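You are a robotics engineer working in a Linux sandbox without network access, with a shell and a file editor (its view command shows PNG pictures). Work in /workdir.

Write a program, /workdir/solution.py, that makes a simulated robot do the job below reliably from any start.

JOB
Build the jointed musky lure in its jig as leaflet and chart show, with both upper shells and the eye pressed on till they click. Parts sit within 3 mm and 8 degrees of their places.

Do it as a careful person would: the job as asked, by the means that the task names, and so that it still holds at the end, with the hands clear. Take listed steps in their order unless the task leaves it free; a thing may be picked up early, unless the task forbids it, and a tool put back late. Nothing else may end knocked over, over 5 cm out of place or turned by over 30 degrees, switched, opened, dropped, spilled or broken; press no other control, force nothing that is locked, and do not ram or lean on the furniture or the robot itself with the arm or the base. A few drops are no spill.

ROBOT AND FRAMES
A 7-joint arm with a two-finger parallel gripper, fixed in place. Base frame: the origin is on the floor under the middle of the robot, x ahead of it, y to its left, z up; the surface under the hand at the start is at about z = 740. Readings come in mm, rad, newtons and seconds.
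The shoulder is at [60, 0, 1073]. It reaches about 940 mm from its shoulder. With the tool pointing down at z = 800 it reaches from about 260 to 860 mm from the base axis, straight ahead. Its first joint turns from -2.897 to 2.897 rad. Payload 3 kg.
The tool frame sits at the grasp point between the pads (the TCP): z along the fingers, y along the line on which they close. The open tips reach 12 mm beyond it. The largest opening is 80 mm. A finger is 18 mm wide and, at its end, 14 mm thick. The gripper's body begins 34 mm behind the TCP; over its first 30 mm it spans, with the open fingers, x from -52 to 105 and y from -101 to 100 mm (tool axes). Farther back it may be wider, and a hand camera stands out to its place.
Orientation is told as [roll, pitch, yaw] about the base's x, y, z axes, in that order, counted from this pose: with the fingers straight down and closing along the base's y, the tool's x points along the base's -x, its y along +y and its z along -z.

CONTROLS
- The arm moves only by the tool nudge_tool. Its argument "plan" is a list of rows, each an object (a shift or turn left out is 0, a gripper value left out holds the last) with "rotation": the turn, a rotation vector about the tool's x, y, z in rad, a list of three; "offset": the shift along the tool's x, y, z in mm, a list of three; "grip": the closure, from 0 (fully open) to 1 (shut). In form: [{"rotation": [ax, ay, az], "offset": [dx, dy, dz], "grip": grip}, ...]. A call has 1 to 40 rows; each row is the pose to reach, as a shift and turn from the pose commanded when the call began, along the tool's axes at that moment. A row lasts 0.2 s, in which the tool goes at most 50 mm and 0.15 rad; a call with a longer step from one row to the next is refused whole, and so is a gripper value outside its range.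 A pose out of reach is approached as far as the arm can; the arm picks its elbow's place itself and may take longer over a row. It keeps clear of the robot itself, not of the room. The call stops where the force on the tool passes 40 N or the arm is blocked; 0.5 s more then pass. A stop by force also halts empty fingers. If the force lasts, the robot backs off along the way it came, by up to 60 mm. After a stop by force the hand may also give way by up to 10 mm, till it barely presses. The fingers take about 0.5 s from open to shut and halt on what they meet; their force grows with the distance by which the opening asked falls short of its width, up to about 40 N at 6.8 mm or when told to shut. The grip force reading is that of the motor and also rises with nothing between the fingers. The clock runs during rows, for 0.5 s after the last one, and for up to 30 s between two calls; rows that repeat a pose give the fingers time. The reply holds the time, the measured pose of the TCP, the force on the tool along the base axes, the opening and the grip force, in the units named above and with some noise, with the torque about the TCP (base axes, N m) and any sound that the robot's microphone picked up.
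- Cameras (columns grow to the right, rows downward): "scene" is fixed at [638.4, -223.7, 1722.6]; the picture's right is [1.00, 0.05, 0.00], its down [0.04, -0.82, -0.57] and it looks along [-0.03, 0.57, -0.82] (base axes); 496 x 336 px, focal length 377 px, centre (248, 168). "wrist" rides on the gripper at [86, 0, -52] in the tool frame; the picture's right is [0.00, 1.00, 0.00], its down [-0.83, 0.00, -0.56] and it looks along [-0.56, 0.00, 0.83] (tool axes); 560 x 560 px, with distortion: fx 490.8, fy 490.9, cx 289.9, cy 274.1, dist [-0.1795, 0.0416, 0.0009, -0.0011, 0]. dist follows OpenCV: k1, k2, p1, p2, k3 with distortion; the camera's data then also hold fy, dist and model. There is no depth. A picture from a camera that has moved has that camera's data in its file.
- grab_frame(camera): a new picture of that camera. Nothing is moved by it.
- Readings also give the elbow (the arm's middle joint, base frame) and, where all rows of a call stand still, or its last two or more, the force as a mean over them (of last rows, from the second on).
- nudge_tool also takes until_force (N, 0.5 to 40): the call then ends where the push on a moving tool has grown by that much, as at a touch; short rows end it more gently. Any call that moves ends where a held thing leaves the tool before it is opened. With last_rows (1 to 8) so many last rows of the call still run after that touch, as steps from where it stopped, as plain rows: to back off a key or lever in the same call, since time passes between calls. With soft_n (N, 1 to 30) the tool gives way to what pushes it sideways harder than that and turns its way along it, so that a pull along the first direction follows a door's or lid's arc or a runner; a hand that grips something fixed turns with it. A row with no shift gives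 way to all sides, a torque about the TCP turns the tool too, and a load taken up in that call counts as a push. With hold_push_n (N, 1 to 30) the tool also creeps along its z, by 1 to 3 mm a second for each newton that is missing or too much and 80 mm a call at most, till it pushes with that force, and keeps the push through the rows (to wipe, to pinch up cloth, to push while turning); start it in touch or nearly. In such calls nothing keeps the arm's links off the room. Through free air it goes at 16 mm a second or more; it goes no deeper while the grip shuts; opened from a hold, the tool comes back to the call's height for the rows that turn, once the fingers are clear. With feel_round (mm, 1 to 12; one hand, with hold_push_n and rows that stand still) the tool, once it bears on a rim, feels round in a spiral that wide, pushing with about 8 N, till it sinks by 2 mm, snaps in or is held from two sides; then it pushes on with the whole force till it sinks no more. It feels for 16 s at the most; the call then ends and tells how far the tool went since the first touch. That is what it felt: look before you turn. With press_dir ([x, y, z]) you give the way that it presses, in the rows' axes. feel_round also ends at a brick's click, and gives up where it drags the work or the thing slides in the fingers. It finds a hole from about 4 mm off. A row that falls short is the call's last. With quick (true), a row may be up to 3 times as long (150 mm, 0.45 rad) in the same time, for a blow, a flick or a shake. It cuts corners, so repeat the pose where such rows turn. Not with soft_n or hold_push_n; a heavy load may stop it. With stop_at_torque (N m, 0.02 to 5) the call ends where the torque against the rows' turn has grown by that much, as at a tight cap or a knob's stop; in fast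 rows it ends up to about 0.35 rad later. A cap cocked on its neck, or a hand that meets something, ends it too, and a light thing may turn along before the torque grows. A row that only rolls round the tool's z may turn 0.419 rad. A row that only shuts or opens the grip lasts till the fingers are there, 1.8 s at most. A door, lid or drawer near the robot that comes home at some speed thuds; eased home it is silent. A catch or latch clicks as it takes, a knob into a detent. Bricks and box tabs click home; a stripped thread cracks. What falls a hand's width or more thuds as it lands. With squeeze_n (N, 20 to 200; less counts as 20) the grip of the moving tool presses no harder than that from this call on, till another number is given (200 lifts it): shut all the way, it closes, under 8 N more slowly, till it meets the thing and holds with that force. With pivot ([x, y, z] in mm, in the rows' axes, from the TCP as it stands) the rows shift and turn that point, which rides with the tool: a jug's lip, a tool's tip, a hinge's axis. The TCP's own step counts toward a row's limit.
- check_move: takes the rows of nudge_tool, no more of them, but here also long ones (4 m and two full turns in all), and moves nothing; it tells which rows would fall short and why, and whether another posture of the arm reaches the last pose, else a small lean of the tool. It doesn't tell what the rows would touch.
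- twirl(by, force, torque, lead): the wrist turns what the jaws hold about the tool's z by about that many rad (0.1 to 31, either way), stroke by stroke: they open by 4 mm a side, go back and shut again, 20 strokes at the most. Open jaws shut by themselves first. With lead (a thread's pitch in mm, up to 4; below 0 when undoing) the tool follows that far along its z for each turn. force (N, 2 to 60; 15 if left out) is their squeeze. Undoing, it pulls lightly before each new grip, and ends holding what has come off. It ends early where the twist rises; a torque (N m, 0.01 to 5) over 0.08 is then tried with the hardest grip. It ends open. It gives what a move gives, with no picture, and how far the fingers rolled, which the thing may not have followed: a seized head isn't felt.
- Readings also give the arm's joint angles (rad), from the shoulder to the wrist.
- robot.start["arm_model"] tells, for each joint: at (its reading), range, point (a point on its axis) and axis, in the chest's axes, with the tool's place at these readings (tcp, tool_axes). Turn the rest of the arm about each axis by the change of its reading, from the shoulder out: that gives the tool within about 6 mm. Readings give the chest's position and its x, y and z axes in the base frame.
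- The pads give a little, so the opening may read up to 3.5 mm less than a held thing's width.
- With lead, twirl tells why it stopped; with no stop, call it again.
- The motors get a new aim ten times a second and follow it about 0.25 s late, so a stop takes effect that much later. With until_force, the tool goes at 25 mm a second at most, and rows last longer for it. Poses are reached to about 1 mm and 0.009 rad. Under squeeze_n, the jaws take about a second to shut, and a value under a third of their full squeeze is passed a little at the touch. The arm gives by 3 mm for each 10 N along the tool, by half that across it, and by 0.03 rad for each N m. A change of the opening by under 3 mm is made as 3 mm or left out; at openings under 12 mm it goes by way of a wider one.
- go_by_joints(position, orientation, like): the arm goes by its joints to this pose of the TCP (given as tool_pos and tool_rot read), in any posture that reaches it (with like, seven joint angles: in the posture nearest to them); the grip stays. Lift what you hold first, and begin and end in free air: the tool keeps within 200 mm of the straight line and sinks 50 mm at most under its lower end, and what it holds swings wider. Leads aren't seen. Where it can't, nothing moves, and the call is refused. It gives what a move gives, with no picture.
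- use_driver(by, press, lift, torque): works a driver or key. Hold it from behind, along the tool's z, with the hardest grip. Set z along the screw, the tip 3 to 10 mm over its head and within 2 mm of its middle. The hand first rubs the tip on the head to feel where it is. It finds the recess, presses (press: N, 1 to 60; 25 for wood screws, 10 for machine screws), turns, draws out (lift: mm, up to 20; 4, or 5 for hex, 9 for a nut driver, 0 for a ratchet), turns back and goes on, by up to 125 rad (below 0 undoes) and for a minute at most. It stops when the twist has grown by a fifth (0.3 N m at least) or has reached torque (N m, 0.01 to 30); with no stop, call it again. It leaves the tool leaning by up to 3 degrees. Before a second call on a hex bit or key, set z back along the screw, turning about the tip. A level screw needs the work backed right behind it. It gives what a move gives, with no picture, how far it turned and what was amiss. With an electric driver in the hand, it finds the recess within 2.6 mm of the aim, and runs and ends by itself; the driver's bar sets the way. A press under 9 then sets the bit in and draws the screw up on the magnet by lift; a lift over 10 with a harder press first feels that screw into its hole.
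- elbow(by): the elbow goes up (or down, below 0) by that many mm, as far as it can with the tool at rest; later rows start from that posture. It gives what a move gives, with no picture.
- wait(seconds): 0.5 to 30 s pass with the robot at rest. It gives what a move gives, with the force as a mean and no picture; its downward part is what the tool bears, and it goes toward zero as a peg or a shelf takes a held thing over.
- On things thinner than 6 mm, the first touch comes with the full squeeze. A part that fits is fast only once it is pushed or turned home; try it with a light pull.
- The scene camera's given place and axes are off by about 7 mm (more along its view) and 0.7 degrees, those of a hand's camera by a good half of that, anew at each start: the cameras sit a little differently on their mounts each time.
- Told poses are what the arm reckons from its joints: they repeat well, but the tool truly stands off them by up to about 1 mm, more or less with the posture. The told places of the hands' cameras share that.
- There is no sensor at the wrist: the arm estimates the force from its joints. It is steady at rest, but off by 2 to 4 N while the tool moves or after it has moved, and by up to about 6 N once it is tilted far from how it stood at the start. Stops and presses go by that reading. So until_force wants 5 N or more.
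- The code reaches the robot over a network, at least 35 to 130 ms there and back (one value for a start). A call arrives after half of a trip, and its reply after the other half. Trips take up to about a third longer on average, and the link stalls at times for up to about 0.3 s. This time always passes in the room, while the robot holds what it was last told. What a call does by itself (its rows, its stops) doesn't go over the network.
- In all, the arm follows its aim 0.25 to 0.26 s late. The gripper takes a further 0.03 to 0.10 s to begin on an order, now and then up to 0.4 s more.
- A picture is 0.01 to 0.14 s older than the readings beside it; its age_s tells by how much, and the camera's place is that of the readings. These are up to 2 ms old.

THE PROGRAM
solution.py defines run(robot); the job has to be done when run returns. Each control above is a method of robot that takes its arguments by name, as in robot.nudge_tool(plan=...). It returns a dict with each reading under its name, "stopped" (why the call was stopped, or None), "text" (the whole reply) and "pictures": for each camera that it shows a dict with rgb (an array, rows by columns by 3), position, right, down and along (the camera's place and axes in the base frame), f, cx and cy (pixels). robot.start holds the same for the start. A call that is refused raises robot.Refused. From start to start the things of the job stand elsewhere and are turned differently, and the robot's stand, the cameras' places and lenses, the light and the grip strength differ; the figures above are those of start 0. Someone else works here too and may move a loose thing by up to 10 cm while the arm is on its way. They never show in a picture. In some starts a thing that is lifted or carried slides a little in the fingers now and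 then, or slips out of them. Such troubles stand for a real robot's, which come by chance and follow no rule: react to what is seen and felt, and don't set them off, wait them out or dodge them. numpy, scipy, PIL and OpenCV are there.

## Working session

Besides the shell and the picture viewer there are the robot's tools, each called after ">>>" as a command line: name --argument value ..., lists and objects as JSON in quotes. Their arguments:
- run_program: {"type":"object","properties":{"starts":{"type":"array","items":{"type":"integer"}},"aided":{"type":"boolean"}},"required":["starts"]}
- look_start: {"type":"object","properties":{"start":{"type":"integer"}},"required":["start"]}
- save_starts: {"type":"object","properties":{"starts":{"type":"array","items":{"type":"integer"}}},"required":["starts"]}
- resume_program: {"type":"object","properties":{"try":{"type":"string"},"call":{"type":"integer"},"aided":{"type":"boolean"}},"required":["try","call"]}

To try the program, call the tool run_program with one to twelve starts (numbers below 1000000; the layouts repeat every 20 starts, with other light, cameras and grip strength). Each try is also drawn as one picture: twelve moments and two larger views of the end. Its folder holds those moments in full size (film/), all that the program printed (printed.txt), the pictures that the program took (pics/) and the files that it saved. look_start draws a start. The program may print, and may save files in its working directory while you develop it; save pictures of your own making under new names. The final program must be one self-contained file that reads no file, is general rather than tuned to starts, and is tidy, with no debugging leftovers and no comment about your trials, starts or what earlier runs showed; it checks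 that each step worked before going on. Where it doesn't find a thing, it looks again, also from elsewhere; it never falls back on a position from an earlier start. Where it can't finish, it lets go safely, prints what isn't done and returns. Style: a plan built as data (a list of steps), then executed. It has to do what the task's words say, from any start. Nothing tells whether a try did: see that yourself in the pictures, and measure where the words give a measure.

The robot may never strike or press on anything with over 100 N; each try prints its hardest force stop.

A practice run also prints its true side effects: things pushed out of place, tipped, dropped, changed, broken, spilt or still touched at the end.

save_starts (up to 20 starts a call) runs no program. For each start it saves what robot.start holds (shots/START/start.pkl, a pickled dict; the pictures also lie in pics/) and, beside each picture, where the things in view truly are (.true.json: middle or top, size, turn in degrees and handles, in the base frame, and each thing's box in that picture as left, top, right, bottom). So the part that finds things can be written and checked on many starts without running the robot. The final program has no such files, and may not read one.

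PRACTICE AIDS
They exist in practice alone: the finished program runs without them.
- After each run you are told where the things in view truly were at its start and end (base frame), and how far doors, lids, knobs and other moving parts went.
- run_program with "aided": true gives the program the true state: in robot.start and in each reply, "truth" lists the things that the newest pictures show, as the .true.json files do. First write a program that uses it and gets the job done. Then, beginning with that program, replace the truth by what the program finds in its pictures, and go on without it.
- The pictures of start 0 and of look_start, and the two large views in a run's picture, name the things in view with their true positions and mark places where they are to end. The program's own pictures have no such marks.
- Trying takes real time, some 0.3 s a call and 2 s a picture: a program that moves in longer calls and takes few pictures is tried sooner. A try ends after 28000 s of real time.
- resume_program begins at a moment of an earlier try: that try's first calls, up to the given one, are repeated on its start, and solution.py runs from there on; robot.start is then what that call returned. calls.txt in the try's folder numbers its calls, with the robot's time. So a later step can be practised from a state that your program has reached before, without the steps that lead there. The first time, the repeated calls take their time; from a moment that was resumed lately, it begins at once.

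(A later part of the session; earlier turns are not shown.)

```bash
cd /workdir; cat src/3_trace.py src/4_arm.py
```

```text
# ---------------------------------------------------------------- finding a part that has fallen

def tint(view, part, table_colour, known):
    """A picture of how well each pixel's colour speaks for the part; little where a known thing explains it."""
    red, blue = np.moveaxis(chroma(view.image) - table_colour, -1, 0)
    if 'shell' in part:
        match = blue < -0.42
    elif part == 'rattle chamber':
        match = red > 0.9
    elif part == 'diving lip' or 'slug' in part:
        match = (red + blue > 0.18) & (red - blue < 0.35)
    else:
        match = (blue < -0.45) & (red > 0.1)
    wood = [b for t in known for b in t.bodies()[:1] if t.name == 'jig' or 'lower' in t.name]
    rest = [b for t in known for b in t.bodies()[t.name == 'jig' or 'lower' in t.name:]]
    likely = match * (0.3 + 0.7 * view.cover(rest, 1))
    if 'shell' in part:
        likely = np.maximum(likely, (red > 0.24) * (0.3 + 0.7 * view.cover(wood + rest, 1)))
    likely = np.where(view.cover(), likely, 0.3)
    return cv2.GaussianBlur(likely.astype(np.float32), (0, 0), 2)


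def scattered(rng, count, shift, turn):
    poses = np.tile(np.eye(4), (count, 1, 1))
    poses[1:, :3, :3] = Rotation.from_rotvec(rng.normal(0, turn, (count - 1, 3))).as_matrix()
    poses[1:, :3, 3] = rng.normal(0, shift, (count - 1, 3))
    return poses


def right_way_up(part, T):
    return T @ FLIPS[part] if part in FLIPS and T[2, 2] < 0 else T


def nearest_rest(thing):
    """The axis that points up when a part rests on the end or side that is nearest to the table."""
    x, y, z = thing.pose[2, :3]
    if abs(z) > 0.7 or 'shell' in thing.name:
        return np.array([0, 0, np.sign(z)])
    side = np.array([x, y * (thing.name != 'diving lip'), 0])
    return side / (norm(side) + 1e-9)


def laid(thing, up):
    """The pose of a part that is turned about its middle till its axis `up` points up, and put on the table."""
    T = thing.pose.copy()
    T[:3, :3] = Rotation.align_vectors([[0, 0, 1]], [T[:3, :3] @ up])[0].as_matrix() @ T[:3, :3]
    T[:3, 3] += apply(thing.pose - T, thing.shape.middle)
    return raised(T, TABLE - apply(T, np.vstack(thing.shape.bodies))[:, 2].min())


class Hunt:
    """A random search, in several views, for a part that may lie in any way near an expected pose."""

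    def __init__(self, views, part, table_colour, known):
        self.views, self.part, self.rng = views, part, np.random.default_rng(0)
        self.masks = [v.cover() for v in views]
        self.tints = [tint(v, part, table_colour, known) for v in views]
        self.paints = [((chroma(v.image) - table_colour)[..., 1] < -0.42).astype(np.float32) for v in views]
        self.origin, relief = SHOULDER[:2] - 1100, np.zeros((1100, 1100), np.float32)
        for body in sorted((b for t in known for b in t.bodies()), key=lambda b: b[:, 2].max()):
            corners = ((body[:, :2] - self.origin) / 2).round().astype(np.int32)
            cv2.fillConvexPoly(relief, cv2.convexHull(corners), float(body[:, 2].max() - TABLE))
        self.relief = cv2.erode(relief, disc(1)), cv2.dilate(relief, disc(3))
        core = SHAPES['barrel' if part in WIRES else part]
        self.centred = pose(-core.middle)
        self.shape = core.at(self.centred)
        corners = np.vstack(self.shape.bodies)
        self.size = norm(corners, axis=1).max()
        self.corners = self.rng.permutation(corners)[:24]
        self.inside = corners[self.rng.integers(len(corners), size=(24, 2))].mean(1) * 0.9

    def colour(self, poses):
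        """How well the colours suit each pose; nothing where the part would be buried or would float."""
        points = self.inside @ poses[:, :3, :3].transpose(0, 2, 1) + poses[:, None, :3, 3]
        corners = self.corners @ poses[:, :3, :3].transpose(0, 2, 1) + poses[:, None, :3, 3]
        buried = (poses[:, 2, 3] < self.ground(poses[:, :3, 3], 0) - 4) | (points[..., 2].min(1) < TABLE - 1)
        floats = (np.hstack([corners, points])[..., 2] - self.ground(np.hstack([corners, points]), 1)).min(1) > 5
        return ~buried * ~floats * np.mean([lookup(t, v.project(points)).mean(1) for v, t in zip(self.views, self.tints)], 0)

    def ground(self, points, widened):
        return TABLE + lookup(self.relief[widened], (points[..., :2] - self.origin) / 2, cv2.INTER_NEAREST)

    def edges(self, shape, poses, blur=0):
        return np.mean([best_of(v, shape, poses, m, blur, 2.5 * EDGE) for v, m in zip(self.views, self.masks)], 0)

    def seeds(self, expected, count=30000):
        if 'shell' in self.part:
            poses = expected @ inv(self.centred) @ scattered(self.rng, count, 30, [0.3, 0.2, 0.35])
            poses[::6] = poses[::6] @ pose(turn=(PI, 0, 0))
        else:
            poses = scattered(self.rng, count, 0, 2)
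            poses[:, :2, 3] = expected[:2, 3] + self.rng.normal(0, 55, (count, 2))
        poses[:, 2, 3] = TABLE + self.rng.uniform(2, 45, count)
        poses = poses[np.argsort(-self.colour(poses))]
        if 'shell' in self.part:
            poses = np.vstack([[expected @ inv(self.centred)], poses[:5000]])
            poses = poses[np.argsort(-self.score(poses, 4))]
        return poses

    def score(self, poses, blur):
        enough = 0.2 if self.part == 'diving lip' else 0.6
        return np.minimum(self.colour(poses), enough) ** 0.5 * self.edges(self.shape, poses, blur)

    def narrow(self, seeds, shake):
        """Shakes the seeds less and less, and keeps fewer and fewer of them."""
        for shift in np.geomspace(shake, 0.5, 9):
            best = []
            for seed in seeds:
                poses = seed @ scattered(self.rng, min(600, 8000 // len(seeds)), shift, min(0.4, 1.8 * shift / self.size))
                scores = self.score(poses, min(4, int(shift)))
                best.append((scores.max(), poses[scores.argmax()]))
            seeds = [T for _, T in sorted(best, key=itemgetter(0))[int(0.4 * len(best)):]]
        return seeds

    def with_wire(self, barrel):
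        """The hanger or link to which a barrel belongs."""
        offset = level(19 * (self.part == 'joint link'))
        rest = HANGER_WIRE if self.part == 'wire hanger' else wire(7, 31) + cylinder(6).at(level(38))
        fans = [barrel @ level(yaw=yaw) @ pose((0, 0, 8)) @ scattered(self.rng, 150, 0.4, 0.1) @ pose((0, 0, -8))
                for yaw in ALL_ROUND]
        return np.vstack(fans)[np.argmax(np.concatenate([self.edges(rest.two_sided(), fan) for fan in fans]))] @ offset

    def refine(self, T):
        shape, middle = SHAPES[self.part], pose(SHAPES[self.part].middle)

        def moved(x):
            return T @ middle @ pose(x[:3], x[3:]) @ inv(middle)

        sights = [(v, m, shape, lambda x, v: inv(v.camera) @ moved(x)) for v, m in zip(self.views, self.masks)]
        x, quality, _ = fit(sights, [2, 2, 2, 0.15, 0.15, 0.15], (5, 3, 2, 1.5))
        return Thing(self.part, right_way_up(self.part, moved(x)), quality)

    def merit(self, thing):
        """The fit's quality, less for wrong colours, for few views of it, and for the wrong face up."""
        core = thing.pose @ level(-19 * (self.part == 'joint link')) @ inv(self.centred)
        merit = thing.quality - max(0, 0.25 - self.colour(core[None])[0]) + 0.05 * (self.part == 'diving lip')
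        merit -= 0.2 * max(0, len(self.views) - 1 - len(facing(self.views, core, 4)))
        if self.part == 'glass eye' or 'shell' in self.part:
            upright = thing.pose[2, 2] > 0
            face = apply(core, self.inside if 'shell' in self.part else [[0, 0, 5.2 if upright else -5.2]])
            painted = np.mean([lookup(p, v.project(face)).mean() for v, p in zip(self.views, self.paints)])
            thing.painted = painted  #dbg
            merit -= 0.25 * ((painted > 0.42) != (upright == ('upper' in self.part)))
        return float(merit)

    def settle(self, seeds):
        """The part as it lies near the seeds; squarely on the table, where that suits the pictures about as well."""
        found = self.narrow(seeds, 1.5 + self.size / 10)
        if self.part == 'diving lip':
            found += self.narrow([right_way_up(self.part, found[-1] @ self.centred) @ inv(self.centred)] * 12, 3)
        if 'shell' in self.part:
            found += [self.narrow([found[-1] @ pose(turn=turn)] * 3, 7)[-1] for turn in PI * np.eye(3)]
        else:
            found += self.narrow(found[-1] @ scattered(self.rng, 120, 0.5, 2), 1.5)
        if self.part == 'glass eye':
            found += [T @ pose((0, 0, -1), (PI, 0, 0)) for T in found]
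        poses = [self.with_wire(T @ self.centred) if self.part in WIRES else T @ self.centred for T in found]
        best = max((self.refine(T) for T in poses), key=self.merit)
        for up in ([0, 0, 1], nearest_rest(best)):
            guess = laid(best, up)
            resting = best_fit(self.views, [(self.part, guess)], 3, 0.1 * (self.part not in ROUND_PARTS or up[2] == 0), count=4)
            close = angle_between(guess, best.pose) < 0.07 and norm(apply(guess - best.pose, best.shape.middle)) < 2
            if close or self.merit(resting) > self.merit(best) - 0.05:
                return resting
        return best

    def find(self, expected):
        """Tries the likeliest places one after the other; None if the part is at none of them."""
        seeds, things = self.seeds(expected), [best_fit(self.views, [(self.part, expected)], 3, 0.1, count=4)]
        while len(things) < 6 and len(seeds) and not any(self.merit(t) > SURE for t in things):
            here = norm(seeds[:, :2, 3] - seeds[0, :2, 3], axis=1) < 10 + self.size / 2
            things.append(self.settle(seeds[here][:60]))
            seeds = seeds[~here]
        best = max(things, key=self.merit)
        self.tried = things  #dbg
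        return best if self.merit(best) > CLEAR + 0.04 else None
# ---------------------------------------------------------------- the arm

FINGERS_DOWN = np.diag([-1.0, 1.0, -1.0])
TIP = 12.0                        # how far the fingertips reach beyond the TCP
WRIST_MIDDLE, WRIST_SPAN = 0.78, 2.75   # the hand's yaw, less its bearing, that the last joint allows
STRETCH_LIMIT = 714.0             # from the shoulder to the wrist
GIVE = np.array([0.15, 0.15, 0.3])      # mm for each newton, with the fingers down
PADS_GIVE = 1.8


class Trouble(Exception):
    """A move or a check went wrong, and the step has to be taken up again."""


def tool_pose(position, yaw, pitch=0.0, roll=0.0):
    """The camera looks along `yaw`; a positive pitch lifts the camera's side of the hand."""
    T = pose(position)
    T[:3, :3] = Rotation.from_euler('xyz', [roll, pitch, yaw]).as_matrix() @ FINGERS_DOWN
    return T


def coordinates(T):
    """Bearing, radius, height, roll, pitch and wrist turn: moves are even in these."""
    roll, pitch, yaw = Rotation.from_matrix(T[:3, :3] @ FINGERS_DOWN).as_euler('xyz')
    azimuth = bearing(T[:3, 3])
    return np.array([azimuth, norm(T[:2, 3] - SHOULDER[:2]), T[2, 3], roll, pitch, wrap(yaw - azimuth, WRIST_MIDDLE)])


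def from_coordinates(c):
    return tool_pose(polar(*c[:3]), c[0] + c[5], c[4], c[3])


def stretch(T):
    to_flange = T[:3, 3] - 207 * T[:3, 2] - SHOULDER
    along = to_flange @ T[:3, 2]
    return np.hypot(along, norm(to_flange - along * T[:3, 2]) - 88)


def strain(T):
    """The cost of a tool pose near the arm's limits; infinite beyond them."""
    if stretch(T) > STRETCH_LIMIT or norm(T[:2, 3]) < 290 or T[2, 2] > 0:
        return np.inf
    roll, pitch, twist = coordinates(T)[3:]
    if abs(twist - WRIST_MIDDLE) > WRIST_SPAN or abs(roll) > 0.6 or pitch < -0.62 or (pitch > 0.75 and abs(twist) > 1.7):
        return np.inf
    twist = abs(twist - WRIST_MIDDLE)
    return max(0, stretch(T) - 700) / 10 + 0.2 * twist + max(0, twist - 2.1)


def between(A, B, share):
    turn = Rotation.from_matrix(B[:3, :3] @ A[:3, :3].T).as_rotvec()
    T = pose(turn=share * turn) @ A
    T[:3, 3] = A[:3, 3] + share * (B[:3, 3] - A[:3, 3])
    return T


def angle_between(A, B):
    return Rotation.from_matrix(B[:3, :3] @ A[:3, :3].T).magnitude()


class Arm:
    def __init__(self, robot):
        self.robot, self.rig = robot, Rig()
        self.bias = np.zeros(3)
        self.pairs = []
        self.clicks = 0
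        self.take(robot.start)
        self.rig.told = inv(self.tool) @ told_camera(robot.start['pictures']['wrist'])

    def take(self, reply):
        roll, pitch, yaw = reply['tool_rot']
        self.reply, self.opening = reply, reply['gripper_width']
        self.tool = tool_pose(reply['tool_pos'] + self.bias, yaw, pitch, roll)
        self.clicks += any(word in str(reply.get('heard', '')) for word in ('snap', 'click'))

    @property
    def down(self):
        """The way down, in the tool's axes."""
        return (-self.tool[2, :3]).tolist()

    def snap(self):
        view = View(self.robot.grab_frame(camera='wrist')['pictures']['wrist'], self.rig, self.opening)
        dbg('    snap', (view.tool - self.tool)[:3, 3].round(1))  #dbg
        self.pairs.append((pose(-self.bias) @ self.tool, view.told))
        self.tool = view.tool
        return view

    def learn_mount(self):
        """Sorts the gap between the tool's readings and the camera's into mount and bias."""
        readings, cameras = (np.array(a) for a in zip(*self.pairs))
        rows = np.concatenate([readings[:, :3, :3], np.tile(np.eye(3), (len(readings), 1, 1))], 2).reshape(-1, 6)
        gaps = (cameras - readings)[:, :3, 3].ravel()
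        x = np.linalg.lstsq(np.vstack([rows, 0.2 * np.eye(6)[3:]]), np.r_[gaps, 0, 0, 0], rcond=None)[0]
        self.rig.told = pose(x[:3], Rotation.from_matrix((inv(readings) @ cameras)[:, :3, :3]).mean().as_rotvec())
        self.bias = x[3:]

    def follow(self, poses, opening=None, **options):
        """Runs through the poses, one a row; False if something stopped the tool."""
        for start in range(0, len(poses), 40):
            plan = [{'offset': T[:3, 3].tolist(), 'rotation': Rotation.from_matrix(T[:3, :3]).as_rotvec().tolist()}
                    for T in inv(self.tool) @ np.array(poses[start:start + 40])]
            if opening is not None:
                plan[0]['grip'] = float(np.clip(1 - opening / 80, 0, 1))
            self.take(self.robot.nudge_tool(plan=plan, **options))
            dbg_move(self, poses[min(start + 39, len(poses) - 1)])  #dbg
            if 'left the tool' in str(self.reply['stopped']):
                raise Trouble('the part has slipped from the fingers')
            if self.reply['stopped']:
                return False
        return True

    def line(self, *goals, step=15.0, **options):
        """Straight moves from goal to goal, at `step` mm a row."""
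        poses = []
        for A, B in zip((self.tool,) + goals, goals):
            count = int(np.ceil(max(norm((B - A)[:3, 3]) / step, angle_between(A, B) / 0.08, 1)))
            poses += [between(A, B, (i + 1) / count) for i in range(count)]
        return self.follow(poses, **options)

    def route(self, way, step, opening=None):
        """Goes through a list of coordinates at an even pace, starting and ending gently."""
        way = np.array(way)
        change = np.diff(way, axis=0)
        length = norm(np.c_[change[:, 0] * np.maximum(way[1:, 1], way[:-1, 1]), change[:, 1:3]], axis=1)
        turn = norm(np.c_[change[:, 3:5], change[:, 0] + change[:, 5]], axis=1)
        run = np.r_[0, np.cumsum(np.maximum(length / step, turn / min(0.13, step / 220)) + 1e-6)]
        pace = np.r_[0.3, 0.7, np.ones(max(0, int(np.ceil(run[-1] - 1.85)))), 0.6, 0.25, 0, 0]
        at = np.cumsum(pace) / pace.sum() * run[-1]
        return self.follow([from_coordinates(c) for c in np.array([np.interp(at, run, a) for a in way.T]).T], opening)

    def change_posture(self, goal):
        """Goes by the joints to a pose that the present posture doesn't reach."""
        azimuth, _, _, roll, pitch, twist = coordinates(goal)
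        try:
            self.take(self.robot.go_by_joints(position=(goal[:3, 3] - self.bias).tolist(), orientation=[roll, pitch, wrap(azimuth + twist)],
                                              like=[azimuth, 0.3, 0, 2, 0, 0.8, -twist]))
        except self.robot.Refused:
            raise Trouble('the arm does not get there') from None
        dbg('by joints', self.reply['joint angles'], self.reply['stopped'])  #dbg

    def lift_elbow(self):
        """Brings the elbow back up when it has wandered to the side."""
        elbow = np.array(self.reply['elbow'])
        if abs(np.sin(bearing(elbow) - bearing(self.tool[:3, 3]))) * norm((elbow - SHOULDER)[:2]) > 130:
            self.take(self.robot.elbow(by=250))
            dbg('elbow', elbow, self.reply['elbow'], self.reply['joint angles'])  #dbg

    def relax(self):
        """Gives way to the force on the tool, so that nothing springs when the fingers open."""
        force = np.array(self.reply['ft_force'])
        if norm(force) > 5:
            self.line(pose(force * GIVE) @ self.tool, step=1.5)

    def open(self, opening):
        self.follow([self.tool], opening)
```

```bash
cd /workdir; cat src/5_room.py
```

```text
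# ---------------------------------------------------------------- room for the hand, and grasps

def surface(shape, spacing=2.5):
    """Points on the top of each body of a shape, its edge included."""
    points = []
    for body in shape.bodies:
        hull = cv2.convexHull(body[:, :2].astype(np.float32))
        low, high = body[:, :2].min(0), body[:, :2].max(0)
        grid = np.stack(np.meshgrid(*(np.arange(a, b, 2 * spacing) for a, b in zip(low, high))), -1).reshape(-1, 2)
        inner = [p for p in grid if cv2.pointPolygonTest(hull, tuple(p), False) > 0]
        flat = np.vstack([dotted(np.vstack([hull[:, 0], hull[:1, 0]]), spacing)] + inner)
        points.append(np.c_[flat, np.full(len(flat), body[:, 2].max())])
    return np.vstack(points)


def dotted(line, spacing):
    run = np.r_[0, np.cumsum(norm(np.diff(line, axis=0), axis=1))]
    at = np.linspace(0, run[-1], int(run[-1] / spacing) + 2)
    return np.array([np.interp(at, run, a) for a in line.T]).T


SURFACES = {name: surface(shape) for name, shape in SHAPES.items()}
WIRES = {'wire hanger': np.vstack([dotted(l, 2) for l in HANGER_WIRE.lines]) + [0, 0, 1],
         'joint link': np.vstack([dotted(l, 2) for l in wire(-12, 12).lines]) + [0, 0, 1]}
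NO_POINTS = np.zeros((0, 3))


def solid(things):
    """Points on the upper sides of things."""
    points = [NO_POINTS]
    for thing in things:
        sides = thing.shape.bodies if tilt_of(thing.pose) > 0.2 else []
        points.append(apply(thing.pose, np.vstack([SURFACES[thing.name], WIRES.get(thing.name, NO_POINTS), *sides])))
    return np.vstack(points)


def find_walls(chart, views, things):
    """Points on what stands behind the parts: leaflet and chart, which lean back, and the cans."""
    far = norm(chart.grid - SHOULDER[:2], axis=-1) > 600
    standing = (chart.seen & ~chart.table & far & ~chart.shade(things, views, 8)).astype(np.uint8)
    standing = cv2.morphologyEx(cv2.morphologyEx(standing, cv2.MORPH_CLOSE, disc(2)), cv2.MORPH_OPEN, disc(16))
    depth = cv2.distanceTransform(standing, cv2.DIST_L2, 5)[::4, ::4] * chart.cell
    points = [NO_POINTS]
    for height in range(10, 260, 30):
        face = chart.grid[::4, ::4][(depth > 0.3 * height) & (depth < 0.3 * height + 8)]
        points.append(np.c_[face, np.full(len(face), TABLE + height)])
    return np.vstack(points)


def fingertip_height(T, opening):
    return T[2, 3] + TIP * T[2, 2] - 9 * abs(T[2, 0]) - (opening / 2 + 14) * abs(T[2, 1])


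def clearance(T, opening, points):
    """The room beside the fingers and the hand's body, among the points that they don't pass over."""
    high = points[:, 2] > fingertip_height(T, opening) - 0.3
    x, y, z = apply(inv(T), points).T
    fingers = np.maximum(abs(x) - 9, abs(y) - opening / 2 - 14 - np.clip(-4 - z, 0, 32))
    body = np.minimum(np.maximum(abs(x) - 52, abs(y) - 101), np.maximum(abs(x - 55) - 55, abs(y) - 55))
    behind = z < -30 - np.clip((x - 74) / 1.4, 0, 22) - np.clip((-44 - x) / 0.7, 0, 10)
    return min(fingers[high & (z < TIP + 0.3)].min(initial=99), body[behind].min(initial=99))


HAND_CORNERS = np.array([[-51, 0, -44], [105, 0, -56], [0, 101, -34], [0, -101, -34]], float)


@dataclass
class Grasp:
    tool: np.ndarray      # the tool's pose in the part's frame
    width: float
    opening: float
    cost: float = 0.0
    direct: bool = True   # whether the part can go straight to its place in this grasp


def make_grasp(name, spot, tip, yaw, pitch):
    """The middle of the fingertips' edge at `tip` above a spot of the part; None if they don't fit."""
    T = tool_pose((*spot, tip), yaw, pitch) @ pose((0, 0, -TIP))
    top = SURFACES[name]
    x, y, z = apply(inv(T), np.vstack([top, top * [1, 1, 0] + [0, 0, tip]])).T
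    pinched = y[(abs(x) < 9) & (z < TIP + 4)]
    width = np.ptp(pinched)
    if width > 70:
        return None
    T = T @ pose((0, (pinched.min() + pinched.max()) / 2, 0))
    opening = min(80.0, width + (22 if width > 30 else 16))
    wires = WIRES.get(name, NO_POINTS)
    wires = wires[abs(apply(inv(T), wires)[:, 1]) > width / 2 - 2.5]
    if clearance(T, opening, wires + [0, 0, 1.2]) < 1:
        return None
    over_ring = clearance(T, opening, wires[wires[:, 0] > 21] + [0, 0, 4]) < 0
    return Grasp(T, width, opening, 6 * abs(pitch) + 3 * over_ring)


def tilted_tip(tip, pitch):
    """The height for the middle of the fingertips' edge that leaves its low corner at `tip`."""
    return tip + 9 * abs(np.sin(pitch))


ALONG, ACROSS = [0.0, PI], [PI / 2, -PI / 2]

# Where a part is taken to be set in: the spot, the fingertips' height and the hand's yaws on it.
HOLDS = {
    'lower tail shell': ((8, 0), 4.0, ALONG),
    'lower head shell': ((-12, 0), 4.0, ALONG),
    'upper tail shell': ((8, 0), 2.5, ALONG),
    'upper head shell': ((-10, 0), 2.5, ALONG),
    'joint link': ((0, 0), 10.2, ACROSS),
    'wire hanger': ((0, 0), 11.4, np.radians([s * a for a in (8, 25, 42, 53, 65, 90, 115, 127, 138, 155, 172) for s in (1, -1)])),
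    'rattle chamber': ((0, 0), 10.0, ALL_ROUND),
    'small slug': ((0, 0), 10.0, ALL_ROUND),
    'large slug': ((0, 0), 10.0, ALL_ROUND),
    'glass eye': ((0, 0), 3.0, ALL_ROUND),
    'diving lip': ((0, -7), 24.0, ACROSS),
}


@cache
def direct_grasps(name):
    spot, tip, yaws = HOLDS[name]
    grasps = []
    pitches = np.radians([0, 5, -5, 10, -10] + ([15, -15, 22, -22, 30] if name == 'diving lip' else []))
    for yaw in yaws:
        for pitch in pitches:
            grasp = make_grasp(name, spot, tilted_tip(tip - 0.5 * bool(pitch), pitch), yaw, pitch)
            if grasp:
                # The camera has to see the hanger's ring and the lip's blade.
                away = {'wire hanger': 2 * max(0, np.cos(yaw) - 0.3), 'diving lip': 2 * (yaw < 0)}
                grasp.cost += away.get(name, 0)
                grasps += [grasp, narrowed(grasp)]
    return grasps


@cache
def fetching_grasps(name):
    """Grasps that only serve to bring a part to where it can be taken well."""
    grasps = []
    if name == 'diving lip':
        return [replace(grasp, direct=False) for grasp in direct_grasps(name)]
    if 'shell' in name:
        spots = [(x, 0) for x in (np.arange(-60, 70, 15) if 'head' in name else np.arange(-42, 43, 12))]
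    else:
        spots = [(-19, 0), (19, 0)] if name == 'joint link' else [(0, 0)]
    for spot in spots:
        for yaw in ALL_ROUND:
            askew = np.arcsin(abs(np.sin(yaw))) if 'shell' in name else 0
            for pitch in np.radians([0, 10, -10, 15, -15, 20, -20, 25, -25, 30, -30, 35, 40]) if askew < 1.1 else []:
                tips = [tilted_tip(2.0, pitch)] + ([11.2 + abs(pitch)] if 'shell' not in name and name != 'glass eye' else [])
                for tip in tips:
                    grasp = make_grasp(name, spot, tip, yaw, pitch)
                    if grasp:
                        grasp.cost += 6 * askew + abs(spot[0]) / 25 + (tip > 10)
                        grasp.direct = False
                        grasps += [grasp, narrowed(grasp)]
    return grasps


def pinch_lines(thing):
    """Where opposite faces of a part can be pinched, in its frame: a point, a direction, the width and a cost."""
    x, y, z = np.eye(3)
    if 'shell' in thing.name:
        outline, height = HEAD if 'head' in thing.name else TAIL, 4 if 'upper' in thing.name else SEAM - 4
        spots = np.linspace(0.9, -0.6, 7) * outline[0][0]
        return [((at, 0, height), y, 2 * np.interp(at, *outline), abs(at) / 40) for at in spots]
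    if thing.name == 'diving lip':
        upper = 1.5 * np.sign(thing.pose[2, 0])
        return ([((upper, 0, h), y, 48, 0) for h in (14.5, 18, 21.5)] + [((upper, -8, 18), z, 36, 0)]
                + [((0, at, h), x, 4, 0) for at, h in ((-7, 8), (-7, 28), (-15, 18), (15, 18))])
    if thing.name == 'joint link':
        return [((0, 0, 8), x, 50, 0)] + [((at, 0, 8), *line, 1) for at in (-19, 19) for line in ((y, 12), (z, 16))]
    width = np.ptp(thing.shape.bodies[0][:, 0])
    flat = np.arctan2(*thing.pose[2, 1::-1]) + PI / 2
    heights = (4,) if thing.name == 'glass eye' else (4.5, 8, 11.5)
    lines = [((0, 0, h), level(yaw=flat + turn)[:3, 0], width, 0) for turn in ALL_ROUND[:12:2] for h in heights]
    if thing.name != 'glass eye':
        lines.append(((0, 0, 8), z, 16, 0))
    return lines + [((12.75, 0, 8), x, 37.5, 1)] * (thing.name == 'wire hanger')


RIGHTING_PITCHES = (-0.59, -0.45, -0.3, -0.15, 0, 0.25, 0.5, 0.74, 0.92)
PAD_SPOTS = list(product((-5.5, 0, 5.5), (8.5, 6, 3))) + [(-7.2, 10.2), (0, 10), (7.2, 10.2)]


def righting_grasps(thing):
    """Pinches on a part as it lies, costed by how safely it can be stood up from them."""
    own, grasps = apply(thing.pose, np.vstack(thing.shape.bodies + [WIRES.get(thing.name, NO_POINTS)])), []
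    for (point, direction, width, cost), side in product(pinch_lines(thing), (1, -1)):
        axis, opening = side * thing.pose[:3, :3] @ direction, min(80, width + 16)
        slope, yaw = np.arcsin(np.clip(axis[2], -1, 1)), np.arctan2(-axis[0], axis[1])
        rolls = {round(slope - np.clip(slope, -lean, lean), 2) for lean in (0, 0.3, 0.6)}
        for roll, pitch, (aside, depth) in product(rolls, RIGHTING_PITCHES, PAD_SPOTS):
            T = tool_pose(apply(thing.pose, point), yaw, 0, roll) @ pose(turn=(0, pitch, 0)) @ pose((aside, 0, -depth))
            if abs(roll) > 0.6 or fingertip_height(T, opening) < TABLE + 0.7:
                continue
            _, y, z = apply(inv(T), own).T
            if clearance(T, opening, own[(abs(y) > width / 2 + 3) | (z < -25)]) > 1:
                tool = inv(thing.pose) @ T
                doubt = 8 * abs(slope - roll) + 4 / (9 - abs(aside)) + 4 / (TIP - depth)
                grasp = Grasp(tool, width, opening, cost + doubt + standing(thing.name, tool)[0], direct=False)
                grasps += [grasp, narrowed(grasp)]
    return grasps


STANDING_POSES = np.array([tool_pose((0, 0, 0), 0, pitch) for pitch in np.radians(np.arange(-34, 81))])
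TOPPLING_TILTS = {'diving lip': 0.1, 'wire hanger': 0.28}


def standing(name, tool):
    """How to stand a part on the table with the tool so on it: the risk, and both poses over the spot."""
    tools = STANDING_POSES
    parts = np.concatenate([tools @ inv(T @ tool) for T in (np.eye(4), FLIPS.get(name, np.eye(4)))])
    foot = (parts[:, 2, :3] @ np.vstack(SHAPES[name].bodies).T).min(1) + parts[:, 2, 3]
    hand = np.minimum((tools[:, 2, :3] @ HAND_CORNERS.T).min(1) - 3, TIP * tools[:, 2, 2] - 9 * abs(tools[:, 2, 0]) - 1)
    hand, tilt = np.tile(hand, 2), tilt_of(parts)
    drop = np.maximum(foot - hand, 0)
    topples = 1 - np.exp(-((tilt + drop / 100) / TOPPLING_TILTS.get(name, 0.5)) ** 2)
    overturns = 1 / (1 + np.exp((1.8 - tilt) / 0.06))
    falls = tilt if 'shell' in name else np.minimum(tilt, abs(tilt - PI / 2))
    risk = 12 * (topples + overturns) + 5 * falls + drop / 5 + 2 * np.tile(abs(tools[:, 2, 0]), 2)
    best = risk.argmin()
    over = level(*-parts[best, :2, 3], -min(foot[best], hand[best]))
    return risk[best], over @ tools[best % len(tools)], level(yaw=yaw_of(parts[best]))


def indirect_grasps(thing):
    tilt = tilt_of(thing.pose)
    return (fetching_grasps(thing.part) if tilt < 0.45 else []) + (righting_grasps(thing) if thing.fallen else [])


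def narrowed(grasp):
    return replace(grasp, opening=grasp.width + 7, cost=grasp.cost + 1.5)


def cost_of(T, opening, points):
    """How badly a tool pose suits the arm and fits among the points; infinite if it doesn't."""
    cost = strain(T)
    if cost == np.inf or apply(T, HAND_CORNERS)[:, 2].min() < TABLE + 2.5 or fingertip_height(T, opening) < TABLE + 0.7:
        return np.inf
    room = clearance(T, opening, points)
    return np.inf if room < 1 else cost + max(0, 8 - room) ** 2 / 10


def best_drag(thing, points):
    """The pose of shut fingers on top of a part, and the move that draws it into the open; None if there is none."""
    body = thing.bodies()[0]
    middle, faces = body.mean(0), ConvexHull(body).equations
    faces = faces[faces[:, 2] > 0.01]
    top = np.r_[middle[:2], np.min(-(faces[:, :2] @ middle[:2] + faces[:, 3]) / faces[:, 2])]
    in_the_way = cKDTree(points[points[:, 2] > body[:, 2].min() + 1.5, :2])
    own = solid([thing])[:, :2]
    moves = sorted((50 * level(yaw=yaw)[:3, 0] for yaw in ALL_ROUND),
                   key=lambda move: -sum(min(in_the_way.query(own + share * move[:2])[0].min(), 25) for share in (0.15, 0.4, 0.7, 1)))
    for move in moves[:8]:
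        poses = [tool_pose(top + [0, 0, tilted_tip(0, pitch) / 2], yaw, pitch) @ pose((x, y, -TIP))
                 for yaw in ALL_ROUND[::2] for pitch, x in ((0, 0), (0, 7), (0, -7), (0.35, 0), (0.6, 0)) for y in (0, 11, -11)]
        costs = [max(cost_of(pose(share * move) @ raised(T, -1), 0, points) for share in (0, 0.5, 1))
                 + apart(T, pose(top)) / 5 for T in poses]
        if min(costs) < np.inf:
            return poses[np.argmin(costs)], move
    return None


def near(points, T, radius=190):
    return points[norm(points[:, :2] - T[:2, 3], axis=1) < radius]
```

```bash
cd /workdir; sed -n 1,330p src/6_job.py
```

```text
# ---------------------------------------------------------------- the job

@dataclass
class Step:
    part: str
    holder: str           # what the part goes into or onto
    seat: np.ndarray      # the part's pose on the holder
    entry: float          # how far above its seat the part first meets the holder
    click: bool = False
    covers: bool = False  # whether the part hides its holder from the camera
    slotted: bool = False  # whether it goes in only where the lip's tang meets a slot
    jolts: bool = False   # whether pressing it on may shake the lip outward


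def pocket(pockets, index, yaw=0.0):
    return level(*pockets[index][:2], SEAM - POCKET_DEPTH, yaw)


PLAN = [
    Step('lower tail shell', 'jig', level(-93), 14, covers=True),
    Step('lower head shell', 'jig', level(58), 14, covers=True),
    Step('joint link', 'lower head shell', pocket(HEAD_POCKETS, 0) @ level(-19), POCKET_DEPTH),
    Step('rattle chamber', 'lower head shell', pocket(HEAD_POCKETS, 1), POCKET_DEPTH),
    Step('small slug', 'lower tail shell', pocket(TAIL_POCKETS, 2), POCKET_DEPTH),
    Step('large slug', 'lower head shell', pocket(HEAD_POCKETS, 2), POCKET_DEPTH),
    Step('wire hanger', 'lower tail shell', pocket(TAIL_POCKETS, 0, PI), POCKET_DEPTH),
    Step('wire hanger', 'lower tail shell', pocket(TAIL_POCKETS, 1, -PI / 2), POCKET_DEPTH),
    Step('wire hanger', 'lower head shell', pocket(HEAD_POCKETS, 3, -PI / 2), POCKET_DEPTH),
    Step('wire hanger', 'lower head shell', pocket(HEAD_POCKETS, 4), POCKET_DEPTH),
    Step('diving lip', 'lower head shell', LIP_SEAT, 12, slotted=True),
    Step('upper tail shell', 'lower tail shell', level(z=SEAM), 8, click=True, covers=True),
    Step('upper head shell', 'lower head shell', level(z=SEAM), 8, click=True, covers=True, slotted=True, jolts=True),
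    Step('glass eye', 'upper head shell', level(*EYE_SEAT), 4, click=True, jolts=True),
]

SEATED = {'joint link': link(POCKET_DEPTH), 'wire hanger': hanger(POCKET_DEPTH),
          'rattle chamber': cylinder(8.5, POCKET_DEPTH), 'small slug': cylinder(7.5, POCKET_DEPTH),
          'large slug': cylinder(10, POCKET_DEPTH)}

LOOK = 55.0           # how far the hand stands back from a grasp for a close look
RELEASE = 6.0         # by how much the fingers open to let go
ARCS = [(0.9, 7, 430, 0), (0.9, 6, 420, 0.3), (1.05, 9, 600, 0.15)]   # half angle, pictures, radius and pitch of a sweep
cheapest = itemgetter(0)


def play(part, shift, turn):
    """The shift and turn that a part can have between the fingers."""
    return ((0, shift), 0) if part == 'diving lip' else (shift, 0 if part in ROUND_PARTS else turn)


class Unfinished(Exception):
    """The job can't go on."""


class Builder:
    def __init__(self, robot):
        self.arm = Arm(robot)
        scene = robot.start['pictures']['scene']
        eye, along = np.array(scene['position']), np.array(scene['along'])
        self.middle = bearing(eye + along * (TABLE - eye[2]) / along[2])
        self.colour = self.chart = None
        self.built = []          # the jig and what has been set in
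        self.loose = []          # what lies on the table
        self.walls = NO_POINTS
        self.held = None         # the part in the hand, with its pose in the tool frame
        self.width = 0.0         # its width between the fingers
        self.source = None       # where it was picked up
        self.lost = None         # a part that has to be found again, with its likeliest pose
        self.lip_in_block = True
        self.clicks = 0          # the clicks heard before the present step

    # ---- moving

    def obstacles(self, *without):
        return np.vstack([solid([t for t in self.built + self.loose if t not in without]), self.walls])

    def travel(self, goal, opening=None):
        """Goes to a pose, as low as what lies on the way allows, and round the boards."""
        start, end = coordinates(self.arm.tool), coordinates(goal)
        wide = max(self.arm.opening, opening or 0)
        for radius in (np.inf, 760, 700, 640, 580, 500):
            inner = [np.r_[c[0], min(c[1], radius), c[2:]] for c in (start, end)]
            way = np.vstack([np.linspace(start, inner[0], 6), np.linspace(*inner, 40), np.linspace(inner[1], end, 6)])
            way[:, 2] = np.maximum(way[:, 2].min() if self.held else way[:, 2], self.cruising_heights(way, wide))
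            poses = [from_coordinates(c) for c in way]
            if all(stretch(T) < STRETCH_LIMIT + 2 and clearance(T, wide, near(self.walls, T, 230)) > 0 for T in poses):
                break
        if not self.arm.route([start, *way, end], 26 if self.held else 42, opening):
            raise Trouble('the move was stopped')
        if norm(self.arm.tool[:3, 3] - goal[:3, 3]) > 12 or angle_between(self.arm.tool, goal) > 0.06:
            self.arm.change_posture(raised(goal, 60))
            self.arm.line(goal)

    def cruising_heights(self, way, opening):
        """For each point of a way, the height at which hand and load pass over everything."""
        fingers = [box(-9, 9, -opening / 2 - 14, opening / 2 + 14, 0, TIP)] + (self.held.bodies() if self.held else [])
        points = solid(self.built + self.loose)
        places = np.array([polar(*c[:3])[:2] for c in way])
        distance = norm(places[:, None] - points[None, :, :2], axis=2)
        heights = []
        for carried in (np.vstack(fingers), HAND_CORNERS):
            reach = norm(carried[:, :2], axis=1).max() + 12
            tops = (points[:, 2] - 0.8 * np.maximum(distance - reach, 0)).max(1, initial=TABLE + (14 if self.held else 25))
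            heights.append(tops + [10 - (carried @ from_coordinates(c)[2, :3]).min() for c in way])
        return np.maximum(*heights)

    def overview(self, point, height=275):
        """A picture of a place from above, with the fingers out of the way."""
        azimuth, radius = bearing(point), norm(point[:2] - SHOULDER[:2])
        pitch = 0.3
        T = tool_pose(polar(azimuth, np.clip(radius - 25 - 0.3 * height, 330, 680), TABLE + height - 65), azimuth, pitch)
        self.travel(T, 80)
        return self.arm.snap()

    def side_view(self, T):
        """A picture of the lip's face."""
        azimuth, radius = coordinates(T)[:2]
        options = [(tool_pose(polar(azimuth, radius - back, T[2, 3] + 95), yaw_of(T) + turn + half), back / 20 + abs(turn))
                   for back in (0, 30, 60, 90) for turn in (0, 0.5, -0.5) for half in (0, PI)]
        self.travel(min(options, key=lambda o: o[1] + cost_of(o[0], 80, near(self.walls, o[0])))[0], 80)
        return self.arm.snap()

    def look_round(self, point):
        """Pictures of a place from four sides, as far apart as the arm's reach and the boards allow."""
        back = pose(-apply(self.arm.rig.told, [0, 0, 215]))
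        poses = [tool_pose(point, bearing(point) + turn, pitch, roll) @ back
                 for turn in ALL_ROUND[::2] for pitch in (0.05, 0.35, 0.6, -0.2) for roll in (0, 0.4, -0.4)]
        costs = np.array([cost_of(T, 80, near(self.walls, T, 230)) + 4 * (1 - abs(T[2, 2])) for T in poses])
        sights = np.array([(T @ self.arm.rig.told)[:3, 2] for T in poses])
        costs[sights[:, 2] > -0.7] = np.inf
        chosen = []
        for _ in range(4):
            spacing = norm(sights[:, None] - sights[chosen], axis=2).min(1, initial=0.8)
            chosen.append(np.argmin(costs - 8 * spacing))
        views = []
        for T in sorted((poses[i] for i in set(chosen) if costs[i] < np.inf), key=lambda T: coordinates(T)[5]):
            self.travel(T, 80)
            views.append(self.arm.snap())
        return views

    def sweep(self, half_angle, count, radius, pitch):
        views = []
        azimuths = self.middle + np.linspace(-half_angle, half_angle, count)
        for azimuth in azimuths[::-1] if bearing(self.arm.tool[:3, 3]) > self.middle else azimuths:
            self.travel(tool_pose(polar(azimuth, radius, TABLE + 275), azimuth, pitch), 80)
            views.append(self.arm.snap())
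        return views

    # ---- learning the table

    def survey(self):
        """Finds the jig, calibrates the camera on it, and notes parts and boards."""
        views, arcs = [], list(ARCS)
        while not self.built:
            if not arcs:
                raise Unfinished('the jig is not to be seen')
            views += self.sweep(*arcs.pop(0))
            self.colour = table_chroma(views)
            self.built = find_jig(Chart(views, self.colour), views)
        jig = self.built[0]
        self.calibrate(jig, facing(views, jig.pose, 3))
        self.built.append(Thing('tabs', jig.pose))
        self.chart = self.take_stock(views)
        while arcs and any(len(self.candidates(step.part)) < self.wanted(step.part) for step in PLAN):
            views += self.sweep(*arcs.pop(0))
            self.chart = self.take_stock(views)
        self.walls = find_walls(self.chart, views, self.built + self.loose)

    def calibrate(self, jig, far_views):
        """Fits the camera's mounting error and the jig's pose to pictures from all four sides."""
        rig, views = self.arm.rig, []
        for turn in (-PI / 2, 0, PI / 2, PI):
            yaw = bearing(jig.pose[:3, 3]) + turn
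            aim = apply(jig.pose, [0, -10, 0]) + 30 * np.array([np.cos(yaw), np.sin(yaw), 0])
            self.travel(tool_pose(aim, yaw, 0.1) @ pose(-apply(rig.told, [0, 0, 225])), 80)
            views.append(self.arm.snap())
        self.arm.learn_mount()
        views += far_views
        spread = np.array([15, 15, 0.03, 3, 3, 3, 0.01, 0.01, 0.01])

        def to_camera(x, view):
            return inv(view.camera @ pose(x[3:6], x[6:])) @ jig.pose @ level(x[0], x[1], 0, x[2])

        def accept(x):
            rig.correction, jig.pose = rig.correction @ pose(x[3:6], x[6:]), jig.pose @ level(x[0], x[1], 0, x[2])

        marks = rectangle(-80, 80, *JIG_BOARD[2:], 0)
        seen = [v.project(apply(track([v], jig.shape, jig.pose, 24, 0.05)[0], marks)) for v in views]
        accept(least_squares(lambda x: np.r_[np.ravel([v.pixels(apply(to_camera(x, v), marks)) - s
                                                       for v, s in zip(views, seen)]) / 3, x / spread],
                             np.zeros(9), x_scale=spread, loss='soft_l1').x)
        x, jig.quality, _ = fit([(v, v.cover(), jig.shape, to_camera) for v in views], spread, (12, 8, 5, 3, 2, 1.5))
        accept(x)
        dbg('calibrated', jig.quality, jig.pose[:2, 3], np.degrees(yaw_of(jig.pose)), rig.correction[:3, 3], np.degrees(Rotation.from_matrix(rig.correction[:3, :3]).as_rotvec()), rig.told[:3, 3], self.arm.bias)  #dbg

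    def take_stock(self, views):
        """Replaces what is known of the table, as far as the views show it."""
        chart = Chart(views, self.colour)
        found = find_big(chart, views, self.built, self.lip_in_block)
        kept = [t for t in self.loose if chart.shows(t) < 0.95 and t.name not in [f.name for f in found]]
        found += find_small(chart, views, self.built + found + [t for t in kept if 'shell' in t.name or 'block' in t.name])
        self.loose = found + [t for t in kept if all(gap(t, f) > 1 for f in found)]
        dbg('stock', [(t.name, t.pose[:2, 3].round(), round(t.quality, 2)) for t in found])  #dbg
        return chart

    def wanted(self, part):
        return sum(step.part == part for step in PLAN) - sum(t.name == part for t in self.built)

    def candidates(self, part):
        found = sorted((t for t in self.loose if t.part == part and t.quality > FAINT), key=lambda t: -t.quality)
        return found[:self.wanted(part)]

    def miss(self, thing):
        """Notes that a part isn't where it was thought to be."""
        self.loose = [t for t in self.loose if t is not thing]
        self.lost = thing

    def search(self, part, expected=None):
        """Finds a missing part, however it lies: where it is expected, then all over the table."""
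        known = [t for t in self.loose if t.part != part and (expected is not None or t.quality > SURE)]
        known += self.candidates(part)[:self.wanted(part) - 1]
        origin, tried = self.built[0].pose if expected is None else expected, []
        for arc in [None] * (expected is not None) + ARCS:
            self.take_stock(self.sweep(*arc) if arc else [self.overview(expected[:3, 3])])
            new = [t for t in self.loose if not any(k.name == t.name and apart(k.pose, t.pose) < 8 for k in known)]
            suspects = [t for t in new if (t.part == part or t.quality < SURE) and apart(t.pose, pose(SHOULDER)) < 920]
            places = [(apart(t.pose, origin) + 120 * (t.part != part), t) for t in suspects]
            for _, suspect in sorted(places + [(115, Thing(part, origin, 0))] * (not arc), key=cheapest)[:3]:
                if suspect.name == 'block with lip':
                    return suspect
                if all(apart(suspect.pose, T) > 30 for T in tried):
                    tried.append(suspect.pose)
                    thing = self.inspect(part, suspect, [t for t in self.loose if t not in suspects])
                    if thing:
                        return thing
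        if not self.candidates(part):
            raise Unfinished(f'the {part} is not to be seen')
        return self.candidates(part)[0]

    def inspect(self, part, suspect, others):
        """Looks at a place from all round; the part, if it lies there."""
        views = self.look_round(apply(suspect.pose, suspect.shape.middle))
        thing = Hunt(views, part, self.colour, self.built + others).find(suspect.pose) if len(views) > 1 else None
        dbg('inspect', part, suspect.name, suspect.pose[:3, 3], suspect.quality, len(views), '->', thing and (thing.pose[:3, 3], round(thing.quality, 2), round(np.degrees(tilt_of(thing.pose))), thing.fallen, dbg_truth(part, thing.pose)))  #dbg
        dbg_hunt(part, suspect.pose, len(views), self.built + others)  #dbg
        if not thing and suspect.part == part and suspect.quality > SURE:
            return suspect
        if thing:
            self.loose = [t for t in self.loose if t in others or gap(t, thing) > 1] + [thing]
        return thing

    # ---- taking a part

    def holder(self, name):
        return next(t for t in self.built if t.name == name)

    def place_of(self, step):
        if step.part == 'joint link':
            return joining(self.holder('lower tail shell').pose @ pocket(TAIL_POCKETS, 3),
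                           self.holder('lower head shell').pose @ pocket(HEAD_POCKETS, 0))
        return self.holder(step.holder).pose @ step.seat

    def placing(self, step, tool, width):
        """The cost and the part's turn for setting it in with the tool standing so on it."""
        place = self.place_of(step)
        points = NO_POINTS if step.click else near(solid(self.built), place, 70)
        turns = ALL_ROUND if step.part in ROUND_PARTS else [0, PI] if step.part == 'joint link' else [0]
        return min((cost_of(place @ level(yaw=turn) @ tool, width + RELEASE, points), turn) for turn in turns)

    def options(self, thing, grasps, *ignored):
        points = near(self.obstacles(thing, *ignored), thing.pose, 260)
        costed = [(g.cost + cost_of(thing.pose @ g.tool, g.opening, points), thing, g) for g in grasps]
        return [option for option in costed if option[0] < np.inf]

    def choose(self, step, things):
        """The best thing to take and the grasp on it: to set it in, to fetch it, or to clear the way to it."""
        options = [o for t in things if t.part == step.part and not t.fallen for o in self.options(t, direct_grasps(t.part))]
        options = sorted(options, key=cheapest)[:1 if step.part in ROUND_PARTS else None]
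        options = [(cost + self.placing(step, g.tool, g.width)[0], t, g) for cost, t, g in options]
        options = [o for o in options if o[0] < np.inf] or [o for t in things for o in self.options(t, indirect_grasps(t))]
        if not options:
            first, grasps = things[0], indirect_grasps(things[0])
            for other in sorted(self.loose, key=lambda t: apart(t.pose, first.pose))[1:4]:
                if not options and other.name in HOLDS and self.options(first, grasps, other):
                    options = self.options(other, indirect_grasps(other))
        if not options:
            self.drag(things[0])
            raise Trouble(f'there was no room to take the {things[0].part}')
        best = min(options, key=cheapest)  #dbg
        dbg('choose', best[1].name, best[1].pose[:2, 3], 'cost', best[0], 'direct', best[2].direct, 'open', best[2].opening, np.degrees(coordinates(best[1].pose @ best[2].tool)[3:]))  #dbg
        return min(options, key=cheapest)[1:]

    def hiding(self, thing):
        """The bodies that may stand in front of a thing, or right behind it."""
        return [b for t in self.built[2:] + self.loose if t is not thing and apart(t.pose, thing.pose) < 150 for b in t.bodies()]

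    def approach(self, step, thing):
        """Ends above a part that two looks in a row have shown at the same place."""
        faced = False
        for _ in range(6):
            thing, grasp = self.choose(step, [thing] if thing else self.candidates(step.part))
            sideways = thing.name == 'block with lip' and not faced
            if sideways:
                flipped = thing.pose @ inv(LIP_IN_BLOCK) @ level(yaw=PI) @ LIP_IN_BLOCK
                seen = best_fit([self.side_view(thing.pose)], [(thing.name, thing.pose), (thing.name, flipped)], 5, 0.1)
            else:
                self.travel(thing.pose @ grasp.tool @ pose((0, 0, -LOOK)), max(grasp.opening, 36))
                turn = 0 if thing.part in ROUND_PARTS else 0.06 if 'shell' in thing.part else 0.2
                shift, hidden = (3, []) if thing.fallen else (6, self.hiding(thing))
                seen = best_fit([self.arm.snap()], [(thing.name, thing.pose)], shift, turn * (not thing.fallen), hidden)
            dbg('look', thing.name, seen.quality, 'moved', (seen.pose - thing.pose)[:2, 3], np.degrees(wrap(yaw_of(seen.pose) - yaw_of(thing.pose))), dbg_truth(thing.part, seen.pose))  #dbg
            if seen.quality < (FAINT if thing.fallen or thing.name == 'diving lip' else CLEAR):
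                self.miss(thing)
                raise Trouble(f'the {thing.part} is not where it was')
            steady = apart(seen.pose, thing.pose) < 3.5 and angle_between(seen.pose, thing.pose) < 0.2
            thing.pose, faced = seen.pose, faced or sideways
            if steady and not sideways:
                return thing, grasp
        self.miss(thing)
        raise Trouble(f'the {thing.part} does not lie still')

    def grip(self, thing, grasp):
        """Takes the part, sees how it sits in the fingers, and lifts it."""
        arm, goal = self.arm, thing.pose @ grasp.tool
        self.miss(thing)
        arm.line(goal @ pose((0, 0, -32)), opening=grasp.opening)
        arm.line(goal @ pose((0, 0, -20)), goal, step=5, until_force=10)
        if norm((arm.tool - goal)[:3, 3]) > 3:
            raise Trouble('the fingers met something')
        if thing.fallen and fingertip_height(goal, grasp.opening) < TABLE + 1.6:
```

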